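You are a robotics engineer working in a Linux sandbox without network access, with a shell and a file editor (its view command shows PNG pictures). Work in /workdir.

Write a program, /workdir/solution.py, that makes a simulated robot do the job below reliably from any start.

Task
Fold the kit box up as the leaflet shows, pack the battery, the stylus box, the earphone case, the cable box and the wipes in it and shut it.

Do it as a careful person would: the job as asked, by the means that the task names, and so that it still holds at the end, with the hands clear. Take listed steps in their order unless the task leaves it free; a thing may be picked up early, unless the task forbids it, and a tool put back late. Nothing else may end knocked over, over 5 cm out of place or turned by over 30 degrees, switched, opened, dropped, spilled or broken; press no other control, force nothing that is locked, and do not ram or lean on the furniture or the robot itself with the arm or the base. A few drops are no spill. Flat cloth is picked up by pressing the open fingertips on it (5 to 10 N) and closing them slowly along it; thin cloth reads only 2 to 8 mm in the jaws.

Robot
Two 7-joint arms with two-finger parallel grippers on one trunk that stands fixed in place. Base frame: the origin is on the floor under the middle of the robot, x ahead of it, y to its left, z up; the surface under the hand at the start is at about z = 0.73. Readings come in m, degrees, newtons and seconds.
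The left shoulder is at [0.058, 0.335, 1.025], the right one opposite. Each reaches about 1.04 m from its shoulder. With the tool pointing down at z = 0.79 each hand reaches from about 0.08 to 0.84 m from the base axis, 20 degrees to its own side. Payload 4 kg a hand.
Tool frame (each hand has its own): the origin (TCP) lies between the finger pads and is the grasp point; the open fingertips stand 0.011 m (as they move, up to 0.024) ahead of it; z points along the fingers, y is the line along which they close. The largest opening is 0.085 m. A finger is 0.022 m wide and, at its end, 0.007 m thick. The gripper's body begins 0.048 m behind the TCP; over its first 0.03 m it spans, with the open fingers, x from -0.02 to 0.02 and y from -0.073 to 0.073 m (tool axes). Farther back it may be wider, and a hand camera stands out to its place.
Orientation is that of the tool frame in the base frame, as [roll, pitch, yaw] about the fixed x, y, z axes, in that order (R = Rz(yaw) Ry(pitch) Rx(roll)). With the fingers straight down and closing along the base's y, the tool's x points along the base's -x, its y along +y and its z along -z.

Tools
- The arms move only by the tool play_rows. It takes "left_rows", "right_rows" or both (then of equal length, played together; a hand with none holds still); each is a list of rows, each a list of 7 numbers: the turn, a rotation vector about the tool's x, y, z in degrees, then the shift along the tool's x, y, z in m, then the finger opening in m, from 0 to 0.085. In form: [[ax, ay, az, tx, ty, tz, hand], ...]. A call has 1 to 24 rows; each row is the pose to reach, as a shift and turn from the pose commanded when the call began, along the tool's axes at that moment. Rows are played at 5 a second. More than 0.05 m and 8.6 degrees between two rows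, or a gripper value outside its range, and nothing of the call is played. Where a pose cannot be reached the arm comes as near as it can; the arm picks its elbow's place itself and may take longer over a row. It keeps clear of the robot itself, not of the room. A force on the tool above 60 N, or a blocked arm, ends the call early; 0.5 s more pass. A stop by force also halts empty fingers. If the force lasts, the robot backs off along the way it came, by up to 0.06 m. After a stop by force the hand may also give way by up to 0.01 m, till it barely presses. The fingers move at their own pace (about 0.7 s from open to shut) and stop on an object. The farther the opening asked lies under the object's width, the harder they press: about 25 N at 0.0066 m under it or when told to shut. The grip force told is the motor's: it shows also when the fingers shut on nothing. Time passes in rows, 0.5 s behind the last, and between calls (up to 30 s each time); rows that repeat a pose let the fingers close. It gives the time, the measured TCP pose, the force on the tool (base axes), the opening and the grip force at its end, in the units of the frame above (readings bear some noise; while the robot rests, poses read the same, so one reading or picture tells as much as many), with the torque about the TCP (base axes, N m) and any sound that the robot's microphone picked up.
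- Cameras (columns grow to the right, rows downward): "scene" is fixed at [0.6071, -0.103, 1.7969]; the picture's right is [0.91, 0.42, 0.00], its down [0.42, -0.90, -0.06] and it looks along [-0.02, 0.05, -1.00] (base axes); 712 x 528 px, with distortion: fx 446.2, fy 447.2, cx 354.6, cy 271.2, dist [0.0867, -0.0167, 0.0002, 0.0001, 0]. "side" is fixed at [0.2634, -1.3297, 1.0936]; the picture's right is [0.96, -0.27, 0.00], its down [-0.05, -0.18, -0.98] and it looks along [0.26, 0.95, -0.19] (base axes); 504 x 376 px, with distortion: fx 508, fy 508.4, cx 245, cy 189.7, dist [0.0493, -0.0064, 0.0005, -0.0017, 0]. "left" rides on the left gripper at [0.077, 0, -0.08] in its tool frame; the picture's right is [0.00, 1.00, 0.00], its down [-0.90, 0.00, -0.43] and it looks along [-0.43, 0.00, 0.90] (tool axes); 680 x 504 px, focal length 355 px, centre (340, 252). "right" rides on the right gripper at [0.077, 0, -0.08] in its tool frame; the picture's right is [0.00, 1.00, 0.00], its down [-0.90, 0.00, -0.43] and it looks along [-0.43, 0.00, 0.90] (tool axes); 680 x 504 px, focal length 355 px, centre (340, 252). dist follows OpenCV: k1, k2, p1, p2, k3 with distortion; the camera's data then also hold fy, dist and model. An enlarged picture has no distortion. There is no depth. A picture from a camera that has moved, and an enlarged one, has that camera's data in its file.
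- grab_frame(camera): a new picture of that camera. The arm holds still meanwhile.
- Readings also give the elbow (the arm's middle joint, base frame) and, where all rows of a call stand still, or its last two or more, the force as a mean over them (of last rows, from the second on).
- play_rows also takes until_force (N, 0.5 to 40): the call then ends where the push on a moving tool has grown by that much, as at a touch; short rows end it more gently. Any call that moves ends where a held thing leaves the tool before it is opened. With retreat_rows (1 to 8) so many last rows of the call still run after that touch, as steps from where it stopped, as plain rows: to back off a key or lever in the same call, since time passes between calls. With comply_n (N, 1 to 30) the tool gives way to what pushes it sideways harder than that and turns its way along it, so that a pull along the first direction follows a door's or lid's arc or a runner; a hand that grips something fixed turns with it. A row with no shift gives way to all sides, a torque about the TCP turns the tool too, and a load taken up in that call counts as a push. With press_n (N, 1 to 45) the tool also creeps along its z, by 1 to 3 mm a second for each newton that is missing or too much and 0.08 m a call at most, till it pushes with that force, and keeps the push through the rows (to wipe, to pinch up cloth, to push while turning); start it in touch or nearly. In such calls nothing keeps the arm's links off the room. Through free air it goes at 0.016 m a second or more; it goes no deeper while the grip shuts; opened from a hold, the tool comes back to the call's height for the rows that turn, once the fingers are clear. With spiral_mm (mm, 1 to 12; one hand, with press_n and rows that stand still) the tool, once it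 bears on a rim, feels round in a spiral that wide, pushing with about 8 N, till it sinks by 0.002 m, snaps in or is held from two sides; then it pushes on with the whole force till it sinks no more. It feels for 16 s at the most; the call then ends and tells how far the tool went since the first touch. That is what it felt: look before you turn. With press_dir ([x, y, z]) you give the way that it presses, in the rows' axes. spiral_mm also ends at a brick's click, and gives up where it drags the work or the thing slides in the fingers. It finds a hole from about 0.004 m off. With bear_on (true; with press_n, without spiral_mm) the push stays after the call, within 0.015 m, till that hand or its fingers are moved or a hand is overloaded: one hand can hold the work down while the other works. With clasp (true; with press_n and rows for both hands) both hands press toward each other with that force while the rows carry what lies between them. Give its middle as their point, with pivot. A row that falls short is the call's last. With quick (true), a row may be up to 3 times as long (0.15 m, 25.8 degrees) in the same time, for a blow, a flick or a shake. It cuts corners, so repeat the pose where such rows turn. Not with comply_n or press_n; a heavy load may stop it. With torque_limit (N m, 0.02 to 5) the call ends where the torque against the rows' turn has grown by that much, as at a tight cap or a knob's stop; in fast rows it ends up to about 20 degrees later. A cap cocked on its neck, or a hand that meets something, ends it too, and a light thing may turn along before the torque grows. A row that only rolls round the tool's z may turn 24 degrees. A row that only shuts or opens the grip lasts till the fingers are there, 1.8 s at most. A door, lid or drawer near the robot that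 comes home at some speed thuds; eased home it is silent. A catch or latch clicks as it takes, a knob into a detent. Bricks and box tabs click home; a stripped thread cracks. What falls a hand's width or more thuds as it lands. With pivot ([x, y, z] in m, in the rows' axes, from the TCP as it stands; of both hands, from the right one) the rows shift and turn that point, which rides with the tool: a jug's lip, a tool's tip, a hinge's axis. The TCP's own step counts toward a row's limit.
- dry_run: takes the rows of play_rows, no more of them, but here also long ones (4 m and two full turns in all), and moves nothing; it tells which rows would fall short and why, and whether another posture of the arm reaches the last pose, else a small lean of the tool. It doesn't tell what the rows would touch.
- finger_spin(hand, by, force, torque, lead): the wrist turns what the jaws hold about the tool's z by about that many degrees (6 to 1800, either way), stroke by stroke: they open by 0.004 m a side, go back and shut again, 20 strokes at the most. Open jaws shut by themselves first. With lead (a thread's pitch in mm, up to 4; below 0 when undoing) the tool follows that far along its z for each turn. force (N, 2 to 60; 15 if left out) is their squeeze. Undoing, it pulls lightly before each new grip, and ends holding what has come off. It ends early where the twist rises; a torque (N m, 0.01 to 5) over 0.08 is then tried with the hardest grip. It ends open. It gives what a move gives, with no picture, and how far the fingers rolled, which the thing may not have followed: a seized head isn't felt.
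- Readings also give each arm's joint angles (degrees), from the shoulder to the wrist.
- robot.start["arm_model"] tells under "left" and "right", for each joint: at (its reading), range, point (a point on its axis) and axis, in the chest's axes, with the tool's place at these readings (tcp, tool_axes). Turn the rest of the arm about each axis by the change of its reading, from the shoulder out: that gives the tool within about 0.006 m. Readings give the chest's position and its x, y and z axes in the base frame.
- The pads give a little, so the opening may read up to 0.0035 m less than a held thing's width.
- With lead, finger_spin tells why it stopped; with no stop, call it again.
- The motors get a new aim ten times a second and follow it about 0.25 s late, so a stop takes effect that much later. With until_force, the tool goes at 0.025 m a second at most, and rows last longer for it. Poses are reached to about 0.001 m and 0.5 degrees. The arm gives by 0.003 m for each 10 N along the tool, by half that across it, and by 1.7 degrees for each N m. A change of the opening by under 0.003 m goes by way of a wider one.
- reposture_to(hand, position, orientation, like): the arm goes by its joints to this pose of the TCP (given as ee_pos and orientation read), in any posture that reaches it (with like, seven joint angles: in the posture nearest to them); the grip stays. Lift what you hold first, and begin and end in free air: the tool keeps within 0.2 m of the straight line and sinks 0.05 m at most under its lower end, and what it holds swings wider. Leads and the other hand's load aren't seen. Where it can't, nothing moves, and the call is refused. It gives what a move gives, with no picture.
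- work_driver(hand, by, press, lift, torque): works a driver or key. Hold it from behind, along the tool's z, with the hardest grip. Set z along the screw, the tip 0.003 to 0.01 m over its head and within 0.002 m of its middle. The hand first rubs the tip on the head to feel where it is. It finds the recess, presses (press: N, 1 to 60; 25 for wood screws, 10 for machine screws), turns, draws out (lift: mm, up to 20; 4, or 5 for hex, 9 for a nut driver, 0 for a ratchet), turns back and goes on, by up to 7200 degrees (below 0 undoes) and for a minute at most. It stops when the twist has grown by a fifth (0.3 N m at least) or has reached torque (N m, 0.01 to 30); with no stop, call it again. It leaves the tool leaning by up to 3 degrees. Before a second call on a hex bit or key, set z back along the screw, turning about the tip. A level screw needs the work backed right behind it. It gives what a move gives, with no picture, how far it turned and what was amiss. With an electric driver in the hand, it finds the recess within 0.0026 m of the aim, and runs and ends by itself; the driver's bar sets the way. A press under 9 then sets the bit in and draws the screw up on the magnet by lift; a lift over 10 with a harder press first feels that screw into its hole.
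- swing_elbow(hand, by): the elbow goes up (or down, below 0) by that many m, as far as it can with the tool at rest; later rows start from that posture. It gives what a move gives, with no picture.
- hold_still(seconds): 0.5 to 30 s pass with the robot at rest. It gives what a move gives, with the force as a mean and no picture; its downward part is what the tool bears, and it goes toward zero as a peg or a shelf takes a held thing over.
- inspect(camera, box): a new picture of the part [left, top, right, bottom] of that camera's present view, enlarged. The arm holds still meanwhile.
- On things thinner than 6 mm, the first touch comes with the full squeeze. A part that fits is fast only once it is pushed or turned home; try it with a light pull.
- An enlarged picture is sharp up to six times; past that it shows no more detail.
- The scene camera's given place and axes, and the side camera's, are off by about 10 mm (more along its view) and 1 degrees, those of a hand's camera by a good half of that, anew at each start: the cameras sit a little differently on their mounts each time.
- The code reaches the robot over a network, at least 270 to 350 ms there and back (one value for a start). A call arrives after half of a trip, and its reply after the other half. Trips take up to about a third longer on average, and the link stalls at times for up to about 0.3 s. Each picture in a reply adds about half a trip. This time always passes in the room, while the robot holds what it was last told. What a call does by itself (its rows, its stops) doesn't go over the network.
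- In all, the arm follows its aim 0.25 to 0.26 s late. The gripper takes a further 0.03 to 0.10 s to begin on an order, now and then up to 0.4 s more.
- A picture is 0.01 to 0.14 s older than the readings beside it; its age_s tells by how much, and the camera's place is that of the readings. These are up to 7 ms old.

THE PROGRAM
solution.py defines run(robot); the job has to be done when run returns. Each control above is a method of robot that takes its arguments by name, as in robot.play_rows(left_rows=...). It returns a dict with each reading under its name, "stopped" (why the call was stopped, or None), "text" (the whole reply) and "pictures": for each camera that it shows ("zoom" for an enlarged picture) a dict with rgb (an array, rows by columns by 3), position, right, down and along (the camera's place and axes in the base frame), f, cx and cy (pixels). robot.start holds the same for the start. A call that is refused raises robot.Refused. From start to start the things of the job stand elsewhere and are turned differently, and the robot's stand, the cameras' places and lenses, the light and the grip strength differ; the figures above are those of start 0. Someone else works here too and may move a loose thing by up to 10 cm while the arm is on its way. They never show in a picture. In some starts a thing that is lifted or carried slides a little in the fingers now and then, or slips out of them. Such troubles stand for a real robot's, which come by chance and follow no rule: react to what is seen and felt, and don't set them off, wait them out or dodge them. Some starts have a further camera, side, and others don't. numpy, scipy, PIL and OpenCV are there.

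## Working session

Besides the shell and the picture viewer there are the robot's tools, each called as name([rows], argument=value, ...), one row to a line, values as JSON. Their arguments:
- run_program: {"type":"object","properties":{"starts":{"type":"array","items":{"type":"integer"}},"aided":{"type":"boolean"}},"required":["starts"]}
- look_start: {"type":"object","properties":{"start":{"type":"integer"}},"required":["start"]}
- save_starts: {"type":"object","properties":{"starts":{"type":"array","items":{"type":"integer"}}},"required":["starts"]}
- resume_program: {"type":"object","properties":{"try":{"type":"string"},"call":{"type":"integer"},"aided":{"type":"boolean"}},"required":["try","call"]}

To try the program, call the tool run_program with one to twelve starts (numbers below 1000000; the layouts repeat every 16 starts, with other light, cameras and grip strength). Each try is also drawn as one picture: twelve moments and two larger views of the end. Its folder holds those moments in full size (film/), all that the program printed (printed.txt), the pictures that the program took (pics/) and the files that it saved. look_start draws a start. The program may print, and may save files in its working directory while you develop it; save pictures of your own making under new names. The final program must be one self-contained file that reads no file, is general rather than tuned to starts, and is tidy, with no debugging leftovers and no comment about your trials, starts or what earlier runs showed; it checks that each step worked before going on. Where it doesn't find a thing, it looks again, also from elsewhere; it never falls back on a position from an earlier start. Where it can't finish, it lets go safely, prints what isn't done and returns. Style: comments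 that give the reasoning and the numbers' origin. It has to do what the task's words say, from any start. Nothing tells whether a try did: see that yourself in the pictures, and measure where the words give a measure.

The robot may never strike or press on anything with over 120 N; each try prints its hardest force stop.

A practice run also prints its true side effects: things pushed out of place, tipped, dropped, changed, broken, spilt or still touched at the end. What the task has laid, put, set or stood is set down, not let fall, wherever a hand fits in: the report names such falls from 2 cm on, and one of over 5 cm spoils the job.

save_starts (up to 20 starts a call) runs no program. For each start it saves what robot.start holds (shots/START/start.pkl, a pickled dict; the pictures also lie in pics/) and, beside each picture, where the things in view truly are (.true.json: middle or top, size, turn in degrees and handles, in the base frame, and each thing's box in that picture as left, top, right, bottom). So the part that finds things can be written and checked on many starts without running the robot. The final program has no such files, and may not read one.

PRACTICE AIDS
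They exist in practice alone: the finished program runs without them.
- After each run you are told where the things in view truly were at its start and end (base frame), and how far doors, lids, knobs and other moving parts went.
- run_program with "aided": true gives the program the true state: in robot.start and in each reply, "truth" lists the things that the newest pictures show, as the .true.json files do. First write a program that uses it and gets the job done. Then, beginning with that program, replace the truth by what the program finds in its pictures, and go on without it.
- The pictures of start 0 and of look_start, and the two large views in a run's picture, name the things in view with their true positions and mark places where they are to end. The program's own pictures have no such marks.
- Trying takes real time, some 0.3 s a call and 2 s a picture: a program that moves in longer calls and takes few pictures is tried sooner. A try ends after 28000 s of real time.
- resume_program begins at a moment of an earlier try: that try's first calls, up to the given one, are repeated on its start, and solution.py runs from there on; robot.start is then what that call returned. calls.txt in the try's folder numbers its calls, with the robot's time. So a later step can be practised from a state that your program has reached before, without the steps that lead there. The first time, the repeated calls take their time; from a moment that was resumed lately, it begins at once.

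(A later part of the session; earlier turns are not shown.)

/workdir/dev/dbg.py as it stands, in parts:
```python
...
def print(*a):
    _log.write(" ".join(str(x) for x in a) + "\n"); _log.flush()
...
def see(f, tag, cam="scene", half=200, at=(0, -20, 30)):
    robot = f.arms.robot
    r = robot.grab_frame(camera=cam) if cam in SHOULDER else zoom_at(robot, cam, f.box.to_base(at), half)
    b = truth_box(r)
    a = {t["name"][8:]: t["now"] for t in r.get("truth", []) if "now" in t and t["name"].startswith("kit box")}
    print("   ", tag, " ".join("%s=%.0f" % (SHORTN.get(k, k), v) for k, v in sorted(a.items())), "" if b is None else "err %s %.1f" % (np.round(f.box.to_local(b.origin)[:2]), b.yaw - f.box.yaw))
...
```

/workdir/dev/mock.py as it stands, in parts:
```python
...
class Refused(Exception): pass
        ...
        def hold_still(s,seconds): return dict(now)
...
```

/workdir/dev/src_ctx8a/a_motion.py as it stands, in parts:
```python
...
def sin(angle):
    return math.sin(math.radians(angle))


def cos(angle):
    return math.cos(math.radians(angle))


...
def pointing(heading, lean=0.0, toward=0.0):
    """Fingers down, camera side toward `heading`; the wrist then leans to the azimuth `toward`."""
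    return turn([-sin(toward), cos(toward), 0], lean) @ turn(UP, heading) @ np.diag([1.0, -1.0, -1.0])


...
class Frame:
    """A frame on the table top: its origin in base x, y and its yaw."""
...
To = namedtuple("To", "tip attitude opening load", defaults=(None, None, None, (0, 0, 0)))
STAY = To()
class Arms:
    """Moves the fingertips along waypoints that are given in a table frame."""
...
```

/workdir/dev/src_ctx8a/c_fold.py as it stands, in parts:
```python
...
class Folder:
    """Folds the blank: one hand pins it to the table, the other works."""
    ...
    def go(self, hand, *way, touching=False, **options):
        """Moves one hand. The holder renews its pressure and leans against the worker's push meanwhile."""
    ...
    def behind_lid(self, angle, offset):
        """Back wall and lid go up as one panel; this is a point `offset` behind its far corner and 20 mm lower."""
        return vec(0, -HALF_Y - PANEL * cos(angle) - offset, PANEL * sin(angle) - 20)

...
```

resume_program(try="043_start211", call=184, aided=true)

```text
start 211: the program ran to its end; ended at 403 s after 5 calls; force stops 0; side effects: kit box is still touched; kit box roll is still touched; picture: runs/048_start211/film.png
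truly, at the start (base frame, m): kit box middle [0.402, -0.209, 0.731], turned -166.0 degrees; battery middle [0.549, 0.173, 0.739], turned -103.0 degrees; kit box inside top [0.403, -0.211, 0.733], turned -166.0 degrees; stylus box middle [0.253, 0.014, 0.738], turned -166.0 degrees; earphone case middle [0.331, 0.02, 0.739], turned 11.0 degrees; cable box middle [0.418, 0.169, 0.739], turned -90.0 degrees; wipes middle [0.529, 0.039, 0.738], turned 27.0 degrees; castor body middle [0.424, 0.268, 0.757], turned -90.0 degrees; body rest middle [0.43, 0.268, 0.745], turned -90.0 degrees; kit box left side middle [0.537, -0.175, 0.731], turned to 0.0 degrees (shut 90.0, open 0.0); leaflet middle [0.715, -0.159, 0.863], turned -93.0 degrees; kit box left back ear middle [0.561, -0.271, 0.731], turned to 0.0 degrees (shut 90.0, open 0.0); kit box back wall middle [0.426, -0.306, 0.731], turned to -0.0 degrees (shut 90.0, open 0.0); kit box left front ear middle [0.512, -0.077, 0.731], turned to -0.0 degrees (shut 90.0, open 0.0); grey castor wheel middle [0.283, 0.208, 0.739], turned -90.0 degrees; kit box front wall middle [0.378, -0.113, 0.731], turned to -0.0 degrees (shut 90.0, open 0.0)
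truly, at the end (base frame, m): kit box middle [0.448, -0.171, 0.731], turned -177.0 degrees; battery middle [0.549, 0.173, 0.739], turned -103.0 degrees; stylus box middle [0.253, 0.014, 0.738], turned -166.0 degrees; earphone case middle [0.331, 0.02, 0.739], turned 11.0 degrees; cable box middle [0.418, 0.169, 0.739], turned -90.0 degrees; wipes middle [0.529, 0.039, 0.738], turned 27.0 degrees; kit box inner wall middle [0.445, -0.101, 0.755], turned to 91.6 degrees (shut 90.0, open 0.0); kit box right side middle [0.331, -0.177, 0.754], turned to 89.5 degrees (shut 90.0, open 0.0); kit box front wall middle [0.444, -0.094, 0.754], turned to 89.4 degrees (shut 90.0, open 0.0); kit box wall top middle [0.444, -0.098, 0.777], turned to 87.5 degrees (shut 90.0, open 0.0); kit box right front ear middle [0.356, -0.102, 0.754], turned to 89.6 degrees (shut 90.0, open 0.0); kit box lid flap middle [0.458, -0.395, 0.863], turned to 61.6 degrees (shut 90.0, open 0.0); kit box right back ear middle [0.359, -0.244, 0.754], turned to 101.0 degrees (shut 90.0, open 0.0); kit box back wall middle [0.452, -0.266, 0.745], turned to 36.9 degrees (shut 90.0, open 0.0); kit box left back ear middle [0.542, -0.239, 0.754], turned to 92.1 degrees (shut 90.0, open 0.0); kit box lid middle [0.456, -0.341, 0.802], turned to 0.3 degrees (shut 90.0, open 0.0)
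truly, parts that move: kit box left side turns from 90 (shut) to 0 (open) degrees: 0 at the start, 0 to 0 on the way, 0 at the end; kit box left back ear turns from 90 (shut) to 0 (open) degrees: 0 at the start, 0 to 92.1 on the way, 92.1 at the end; kit box back wall turns from 90 (shut) to 0 (open) degrees: -0 at the start, -0 to 86.6 on the way, 36.9 at the end; kit box left front ear turns from 90 (shut) to 0 (open) degrees: -0 at the start, -0 to -0 on the way, -0 at the end; kit box front wall turns from 90 (shut) to 0 (open) degrees: -0 at the start, -0 to 89.4 on the way, 89.4 at the end; kit box lid flap turns from 90 (shut) to 0 (open) degrees: 61.6 at the start, 61.6 to 61.6 on the way, 61.6 at the end; kit box inner wall turns from 90 (shut) to 0 (open) degrees: 91.6 at the start, 91.6 to 91.6 on the way, 91.6 at the end; kit box right side turns from 90 (shut) to 0 (open) degrees: 89.5 at the start, 89.5 to 89.5 on the way, 89.5 at the end
```

```bash
cd /workdir; dev/last | sed 's/ \(FW\|IW\|LFE\|RFE\|LS\|RS\|WT\)=[-0-9]*//g'
```

```text
== runs/048_start211
     BW=87 LID=10 TF=62 RBE=101 RW=96 err [-1.  3.] 0.5
     BW=37 LBE=92 TF=62 RBE=101 err [-1.  3.] 0.5
```

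```bash
cd /workdir; cat > dev/e20.py <<'E'
def run(robot):
    f = Folder(Arms(robot), None); f.box = Frame(449.3, -171.5, 2.8); f.arms.opening["right"] = 0
    def push(angle, offset=8.0): return To(f.behind_lid(angle, offset), pointing(90, 25, -90), 0, (0, -1.5, 0))
    def mean(): return np.array(robot.hold_still(seconds=6)["right_ft_force"]) @ f.box.axes
    print("zero", mean())
    f.go("right", push(12), push(20), step=15)
    for a in (30, 42, 50, 56, 64, 76, 88, 95, 98, 101, 104, 107, 110, 114, 120):
        f.go("right", push(a), STAY, step=15); F = mean(); print(a, np.round(F, 2), "normal %.2f" % (-F[1] * sin(a) - F[2] * cos(a)))
        see(f, "", at=(0, -130, 60), half=260)
E
dev/mk e20
```

```text
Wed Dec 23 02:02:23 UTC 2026
```

resume_program(try="043_start211", call=184, aided=true)

```text
start 211: the program ran to its end; ended at 535 s after 48 calls; force stops 0; side effects: kit box is still touched; kit box lid is still touched; kit box roll is still touched; kit box flap is still touched; picture: runs/049_start211/film.png
truly, at the start (base frame, m): kit box middle [0.402, -0.209, 0.731], turned -166.0 degrees; battery middle [0.549, 0.173, 0.739], turned -103.0 degrees; kit box inside top [0.403, -0.211, 0.733], turned -166.0 degrees; stylus box middle [0.253, 0.014, 0.738], turned -166.0 degrees; earphone case middle [0.331, 0.02, 0.739], turned 11.0 degrees; cable box middle [0.418, 0.169, 0.739], turned -90.0 degrees; wipes middle [0.529, 0.039, 0.738], turned 27.0 degrees; castor body middle [0.424, 0.268, 0.757], turned -90.0 degrees; body rest middle [0.43, 0.268, 0.745], turned -90.0 degrees; kit box left side middle [0.537, -0.175, 0.731], turned to 0.0 degrees (shut 90.0, open 0.0); leaflet middle [0.715, -0.159, 0.863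], turned -93.0 degrees; kit box left back ear middle [0.561, -0.271, 0.731], turned to 0.0 degrees (shut 90.0, open 0.0); kit box back wall middle [0.426, -0.306, 0.731], turned to -0.0 degrees (shut 90.0, open 0.0); kit box left front ear middle [0.512, -0.077, 0.731], turned to -0.0 degrees (shut 90.0, open 0.0); grey castor wheel middle [0.283, 0.208, 0.739], turned -90.0 degrees; kit box front wall middle [0.378, -0.113, 0.731], turned to -0.0 degrees (shut 90.0, open 0.0)
truly, at the end (base frame, m): kit box middle [0.451, -0.166, 0.732], turned -174.0 degrees; battery middle [0.549, 0.173, 0.739], turned -103.0 degrees; stylus box middle [0.253, 0.014, 0.738], turned -166.0 degrees; earphone case middle [0.331, 0.02, 0.739], turned 11.0 degrees; cable box middle [0.418, 0.169, 0.739], turned -90.0 degrees; wipes middle [0.529, 0.039, 0.738], turned 27.0 degrees; kit box lid flap middle [0.449, -0.144, 0.904], turned to -5.7 degrees (shut 90.0, open 0.0); kit box lid middle [0.455, -0.198, 0.833], turned to 38.0 degrees (shut 90.0, open 0.0); kit box right side middle [0.335, -0.178, 0.754], turned to 89.3 degrees (shut 90.0, open 0.0); kit box inner wall middle [0.444, -0.097, 0.755], turned to 90.7 degrees (shut 90.0, open 0.0); kit box right front ear middle [0.356, -0.102, 0.754], turned to 89.6 degrees (shut 90.0, open 0.0); kit box wall top middle [0.444, -0.093, 0.777], turned to 88.4 degrees (shut 90.0, open 0.0); kit box front wall middle [0.444, -0.09, 0.754], turned to 89.3 degrees (shut 90.0, open 0.0); kit box right back ear middle [0.367, -0.244, 0.754], turned to 100.9 degrees (shut 90.0, open 0.0); kit box back wall middle [0.459, -0.242, 0.754], turned to 90.5 degrees (shut 90.0, open 0.0); kit box right lid wing middle [0.343, -0.194, 0.824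], turned to 95.4 degrees (shut 90.0, open 0.0)
truly, parts that move: kit box left side turns from 90 (shut) to 0 (open) degrees: 0 at the start, 0 to 0 on the way, 0 at the end; kit box left back ear turns from 90 (shut) to 0 (open) degrees: 0 at the start, 0 to 92.1 on the way, 92.1 at the end; kit box back wall turns from 90 (shut) to 0 (open) degrees: -0 at the start, -0 to 91 on the way, 90.5 at the end; kit box left front ear turns from 90 (shut) to 0 (open) degrees: -0 at the start, -0 to -0 on the way, -0 at the end; kit box front wall turns from 90 (shut) to 0 (open) degrees: -0 at the start, -0 to 89.7 on the way, 89.3 at the end; kit box lid flap turns from 90 (shut) to 0 (open) degrees: 61.6 at the start, -5.7 to 61.6 on the way, -5.7 at the end; kit box inner wall turns from 90 (shut) to 0 (open) degrees: 91.6 at the start, 90.7 to 91.6 on the way, 90.7 at the end; kit box right side turns from 90 (shut) to 0 (open) degrees: 89.5 at the start, 89.3 to 89.5 on the way, 89.3 at the end
```

```bash
cd /workdir; dev/last | sed 's/ \(FW\|IW\|LFE\|RFE\|LS\|RS\|WT\|TF\|RW\|LW\)=[-0-9]*//g' | paste - -
```

```text
== runs/049_start211	zero [ 0.28498691 -0.31429677 -0.4       ]
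30 [-0.52 -0.38  0.2 ] normal 0.01	     BW=26 LID=4 RBE=101 err [-1.  1.] 0.1
42 [-0.55 -0.97 -0.4 ] normal 0.95	     BW=35 LID=8 RBE=101 err [-1.  1.] 0.1
50 [-0.37 -1.48 -0.7 ] normal 1.59	     BW=41 LID=10 RBE=101 err [-1. -0.] 0.1
56 [ 0.34 -1.32  0.  ] normal 1.09	     BW=48 LID=10 RBE=101 err [-1. -0.] 0.1
64 [ 0.16 -0.91 -0.2 ] normal 0.90	     BW=56 LID=10 RBE=101 err [-1. -0.] 0.1
76 [ 0.48 -0.32 -0.8 ] normal 0.51	     BW=69 LID=9 RBE=101 err [-1. -0.] 0.1
88 [0.11 0.19 1.7 ] normal -0.25	     BW=82 LID=9 RBE=101 err [-1. -0.] 0.1
95 [-0.09  0.1  -0.3 ] normal -0.13	     BW=90 LID=8 RBE=101 err [-1. -0.] 0.1
98 [-0.41 -0.28  0.4 ] normal 0.33	     BW=91 LID=12 RBE=101 err [-1. -0.] 0.1
101 [ 0.14 -1.31  0.5 ] normal 1.38	     BW=91 LID=16 RBE=101 err [-1. -0.] 0.1
104 [ 0.16 -0.91  0.6 ] normal 1.03	     BW=91 LID=20 RBE=101 err [-1. -0.] 0.1
107 [-0.32 -0.38  0.1 ] normal 0.40	     BW=91 LID=24 RBE=101 err [-1. -0.] 0.1
110 [ 0.85 -7.25  3.5 ] normal 8.01	     BW=91 LID=27 RBE=101 err [-0.  1.] 0.4
114 [ 3.42 -5.87  1.8 ] normal 6.10	     BW=91 LID=31 RBE=101 err [2. 3.] 2.3
120 [  2.1  -10.31   4.6 ] normal 11.23	     BW=91 LID=38 RBE=101 err [2. 5.] 3.1
```

```bash
cd /workdir && wc -l src/*.py dev/*.py && cat src/a_motion.py
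```

```text
   270 src/a_motion.py
   321 src/b_see.py
   517 src/c_fold.py
   190 src/d_pack.py
    23 src/e_main.py
    31 dev/S.py
    75 dev/dbg.py
    22 dev/e1.py
    55 dev/e10.py
    11 dev/e11.py
     7 dev/e12.py
    11 dev/e13.py
    20 dev/e14.py
    22 dev/e2.py
     9 dev/e20.py
    31 dev/e3.py
    21 dev/e4.py
    23 dev/e5.py
     4 dev/e6.py
    19 dev/e7.py
     5 dev/e8.py
    39 dev/e9.py
     5 dev/ed.py
    22 dev/fitc.py
     0 dev/full.py
    15 dev/kin.py
    19 dev/layouts.py
   135 dev/lib.py
    32 dev/mkset.py
    70 dev/mock.py
     8 dev/peek.py
    99 dev/prim.py
     1 dev/quiet.py
    30 dev/res.py
     5 dev/sheet.py
    11 dev/t1.py
    19 dev/t10.py
    12 dev/t11.py
    19 dev/t12.py
    11 dev/t13.py
    16 dev/t14.py
    24 dev/t15.py
    21 dev/t16.py
     8 dev/t17.py
    20 dev/t18.py
    16 dev/t19.py
    25 dev/t2.py
    17 dev/t3.py
    16 dev/t4.py
    27 dev/t5.py
    15 dev/t6.py
     6 dev/t7.py
    22 dev/t8.py
    22 dev/t9.py
    27 dev/vis.py
    17 dev/x1.py
    11 dev/x2.py
  2549 total
import itertools
import math
import re
from collections import namedtuple
from contextlib import suppress

import cv2
import numpy as np
from scipy.ndimage import map_coordinates
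from scipy.spatial import ConvexHull
from scipy.spatial.transform import Rotation

# Lengths are in mm, angles in degrees and forces in N; metres appear only in calls to the robot.
TABLE = 730.0
UP = np.array([0.0, 0.0, 1.0])
SHOULDER = {"left": np.array([58.0, 335.0, 1025.0]), "right": np.array([58.0, -335.0, 1025.0])}
OTHER = {"left": "right", "right": "left"}
# Headings of the hand that its last joint allows, with some margin.
HEADINGS = {"left": (-205, 105), "right": (-95, 205)}


class Trouble(Exception):
    """A step did not work and cannot be mended."""


class OutOfReach(Trouble):
    """A hand stopped well short of its place."""


def vec(*values):
    return np.array(values, float)


def sin(angle):
    return math.sin(math.radians(angle))


def cos(angle):
    return math.cos(math.radians(angle))


def turn(axis, angle):
    return Rotation.from_rotvec(np.asarray(axis, float) * angle, degrees=True).as_matrix()


def pointing(heading, lean=0.0, toward=0.0):
    """Fingers down, camera side toward `heading`; the wrist then leans to the azimuth `toward`."""
    return turn([-sin(toward), cos(toward), 0], lean) @ turn(UP, heading) @ np.diag([1.0, -1.0, -1.0])


def finger_reach(opening):
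    """How far the fingertips stand ahead of the TCP: 57 mm links swing them from 24 (shut) to 11 (open)."""
    return math.sqrt(57.0 ** 2 - (opening / 2 - 6.5) ** 2) - 32.7


def lowest_corner(attitude, opening):
    """How far below the middle of the fingertips their lowest corner lies (pads 22 mm wide, 6 thick)."""
    return 11 * abs(attitude[2, 0]) + (6 + opening / 2) * abs(attitude[2, 1])


def lean_for_reach(hand, tip, attitude):
    """Leans the tool about its tip just enough to keep the wrist 262 to 708 mm from the shoulder.

    The arm's own limits, from its model, are 243 and 735 mm; the wrist lies 333 mm behind the tip.
    A lean about the line along which the jaws close leaves the pads upright, so that one is preferred.
    """
    for _ in range(100):
        out = tip - 333 * attitude[:, 2] - SHOULDER[hand]
        span = np.linalg.norm(out)
        if 262 <= span <= 708:
            break
        axis = vec(-out[1], out[0], 0)
        axis = axis + 15 * attitude[:, 1] * (axis @ attitude[:, 1])
        attitude = turn(axis / np.linalg.norm(axis), 0.5 if span < 262 else -0.5) @ attitude
    return attitude


class Frame:
    """A frame on the table top: its origin in base x, y and its yaw."""

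    def __init__(self, x=0.0, y=0.0, yaw=0.0):
        self.origin = vec(x, y, TABLE)
        self.yaw = yaw

    @property
    def axes(self):
        return turn(UP, self.yaw)

    def to_base(self, point):
        return self.origin + np.asarray(point, float) @ self.axes.T

    def to_local(self, point):
        return (np.asarray(point, float) - self.origin) @ self.axes


BASE = Frame()

# A waypoint: where the fingertips are to be, the tool's attitude, the opening, and the force that is
# expected on the fingertips there. What is None stays as it was; STAY repeats the pose for one row.
To = namedtuple("To", "tip attitude opening load", defaults=(None, None, None, (0, 0, 0)))
STAY = To()


class Arms:
    """Moves the fingertips along waypoints that are given in a table frame."""

    def __init__(self, robot):
        self.robot = robot
        self.now = robot.start
        self.clicks = 0
        self.aim, self.wanted, self.opening = {}, {}, {}
        for hand in SHOULDER:
            self.take_aim(hand)
            self.wanted[hand] = self.aim[hand][1]
            self.opening[hand] = min(85.0, max(0.0, self.width(hand)))

    def pose(self, hand):
        attitude = Rotation.from_euler("xyz", self.now[hand + "_orientation"], degrees=True)
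        return 1000 * np.array(self.now[hand + "_ee_pos"]), attitude.as_matrix()

    def width(self, hand):
        return 1000 * self.now[hand + "_gripper_width"]

    def force(self, hand):
        return np.array(self.now[hand + "_ft_force"], float)

    def tip(self, hand):
        position, attitude = self.pose(hand)
        opening = self.width(hand)
        return position + attitude[:, 2] * finger_reach(opening) - UP * lowest_corner(attitude, opening)

    def heading(self, hand):
        attitude = self.wanted[hand]
        heading = math.degrees(math.atan2(attitude[1, 0] + attitude[0, 1], attitude[0, 0] - attitude[1, 1]))
        middle = np.mean(HEADINGS[hand])
        return middle + (heading - middle + 180) % 360 - 180

    def take_aim(self, hand):
        self.aim[hand] = self.pose(hand)

    @staticmethod
    def give(hand, point):
        """The arm's measured compliance (mm/N). It grows with the reach, and a lift also swings the tip outward."""
        out = (point - SHOULDER[hand]) / 1000
        reach = math.hypot(out[0], out[1])
        swing, lift = max(0.28, 0.42 * reach), max(0.7, 0.3 + 1.18 * reach ** 2)
        axes = turn(UP, math.degrees(math.atan2(out[1], out[0])))
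        return axes @ np.array([[0.7, 0, swing], [0, 0.78, 0], [swing, 0, lift]]) @ axes.T

    def _goals(self, hand, way, frame, from_touch, bend):
        position, attitude = self.aim[hand]
        opening, bias = self.opening[hand], 0.0

        def tcp_for(tip):
            return tip + UP * lowest_corner(attitude, opening) - attitude[:, 2] * finger_reach(opening)

        if from_touch:
            bias = position - tcp_for(self.tip(hand)) + self.give(hand, self.tip(hand)) @ self.force(hand)
        goals = [(position, attitude, opening)]
        for point in way:
            if point.attitude is not None:
                self.wanted[hand] = frame.axes @ point.attitude
            if point.opening is not None:
                opening = point.opening
            if point.tip is not None:
                tip = frame.to_base(point.tip)
                attitude = lean_for_reach(hand, tip, self.wanted[hand])
                past = bias - self.give(hand, tip) @ frame.axes @ np.asarray(point.load, float)
                position = tcp_for(tip) + past * bend / max(bend, np.linalg.norm(past))
            goals.append((position, attitude, opening))
        return goals

    def move(self, frame, ways, step=45.0, touching=(), bend=29.0, **options):
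        """Plays the hands' waypoints side by side in rows of at most `step` mm and 8 degrees.

        The arm is soft, so it is aimed past each point by what the point's load will bend it, but by no more
        than `bend`: stretched out, an arm that stays over 30 mm from its aim counts as blocked.
        For the hands in `touching`, the compliance model's present error is taken out of the whole way.
        Returns False if a force ended the move early.
        """
        count = max(len(way) for way in ways.values())
        goals = {hand: self._goals(hand, list(way) + [STAY] * (count - len(way)), frame, hand in touching, bend)
                 for hand, way in ways.items()}
        poses = {hand: [] for hand in ways}
        for leg in range(count):
            legs = {hand: (*goals[hand][leg][:2], *goals[hand][leg + 1]) for hand in ways}
            swings = {hand: Rotation.from_matrix(a1 @ a0.T).as_rotvec(degrees=True)
                      for hand, (_, a0, _, a1, _) in legs.items()}
            rows = max(max(np.linalg.norm(p1 - p0) / step, np.linalg.norm(swings[hand]) / 8.0)
                       for hand, (p0, _, p1, _, _) in legs.items())
            rows = max(1, math.ceil(rows - 1e-6))
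            for hand, (p0, a0, p1, _, opening) in legs.items():
                poses[hand] += [(p0 + (p1 - p0) * k / rows, turn(swings[hand], k / rows) @ a0, opening)
                                for k in range(1, rows + 1)]
        for first in range(0, len(next(iter(poses.values()))), 24):
            if not self._play({hand: rows[first:first + 24] for hand, rows in poses.items()}, options):
                return False
        return True

    def _play(self, poses, options):
        rows = {}
        for hand, way in poses.items():
            p0, a0 = self.aim[hand]
            rows[hand + "_rows"] = [[*Rotation.from_matrix(a0.T @ a).as_rotvec(degrees=True).tolist(),
                                     *(a0.T @ (p - p0) / 1000).tolist(), opening / 1000] for p, a, opening in way]
        self.now = self.robot.play_rows(**rows, **options)
        self.clicks += self.now.get("heard", "").count("click")
        # A row that falls short is the call's last. After that or a stop, rows count from where the hand has got to.
        short = {key.split()[0]: int(re.search(r"\d+", text)[0]) for key, text in self.now.items() if "out of reach" in key}
        for hand, way in poses.items():
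            *self.aim[hand], self.opening[hand] = way[min(short.values(), default=0) - 1]
        for hand in SHOULDER if self.now["stopped"] else short:
            self.take_aim(hand)
        for hand in short:
            self.wanted[hand] = self.aim[hand][1]
        if short and any(np.linalg.norm(self.aim[hand][0] - way[-1][0]) > 20 for hand, way in poses.items()):
            raise OutOfReach(f"the {' and '.join(short)} hand cannot reach its place")
        return not self.now["stopped"]

    def rise(self, hand, height):
        """Lifts the fingertips straight up to at least that height over the table, and tells where they then are."""
        tip = BASE.to_local(self.tip(hand))
        if tip[2] < height - 5:
            tip[2] = height
            self.move(BASE, {hand: [To(tip)]})
        return tip

    def travel(self, hand, frame, tip, heading, lean=0.0, toward=0.0, opening=None):
        """Goes straight to a point and turns the way that the last joint can go, which may be the long way round."""
        start, first = frame.to_local(self.tip(hand)), self.heading(hand) - frame.yaw
        count = 1 + int(abs(heading - first) / 120)
        way = []
        for share in np.arange(1, count + 1) / count:
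            back = (heading - first) * (share - 1)
            way.append(To(start + (tip - start) * share, pointing(heading + back, lean, toward + back), opening))
        try:
            return self.move(frame, {hand: way})
        except OutOfReach:
            # The elbow has drifted till a joint came to its end. High above the things, the arm takes a fresh posture.
            goal = frame.to_base(tip)
            self.reposture(hand, vec(*goal[:2], TABLE + self.rise(hand, 220)[2]), frame.axes @ way[-1].attitude)
            return self.move(frame, {hand: way[-1:]})

    def reposture(self, hand, tip, attitude):
        """Goes by the joints to a posture with the elbow up and outward, and the last joint far from its ends."""
        reachable = lean_for_reach(hand, tip, attitude)
        self.now = self.robot.reposture_to(
            hand=hand, position=((tip - reachable[:, 2] * finger_reach(self.opening[hand])) / 1000).tolist(),
            orientation=Rotation.from_matrix(reachable).as_euler("xyz", degrees=True).tolist(), like=[-20, 23, -54, 98, 19, 70, -38])
        self.take_aim(hand)
        self.wanted[hand] = attitude

    def park(self, hands=SHOULDER):
        """Takes the hands high up and to their own sides, out of the scene camera's view of the work."""
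        for hand in hands:
            self.rise(hand, 250)
        self.move(BASE, {hand: [To((380, 420 * np.sign(SHOULDER[hand][1]), 290))] for hand in hands})

    def withdraw(self):
        """Sets down by touch whatever is in the jaws, lets go of it and lifts the hands clear."""
        for hand in SHOULDER:
            self.wanted[hand] = self.aim[hand][1]
            if self.width(hand) > self.opening[hand] + 1.5:
                self.move(BASE, {hand: [To((*self.tip(hand)[:2], 2))]}, until_force=4)
                self.move(BASE, {hand: [To(opening=min(85, self.width(hand) + 12)), STAY, STAY]})
            self.rise(hand, 200)

    def home(self, aside):
        for hand, side in (("left", 1), ("right", -1)):
            self.reposture(hand, vec(400, aside * side, TABLE + 280), pointing(0))
```

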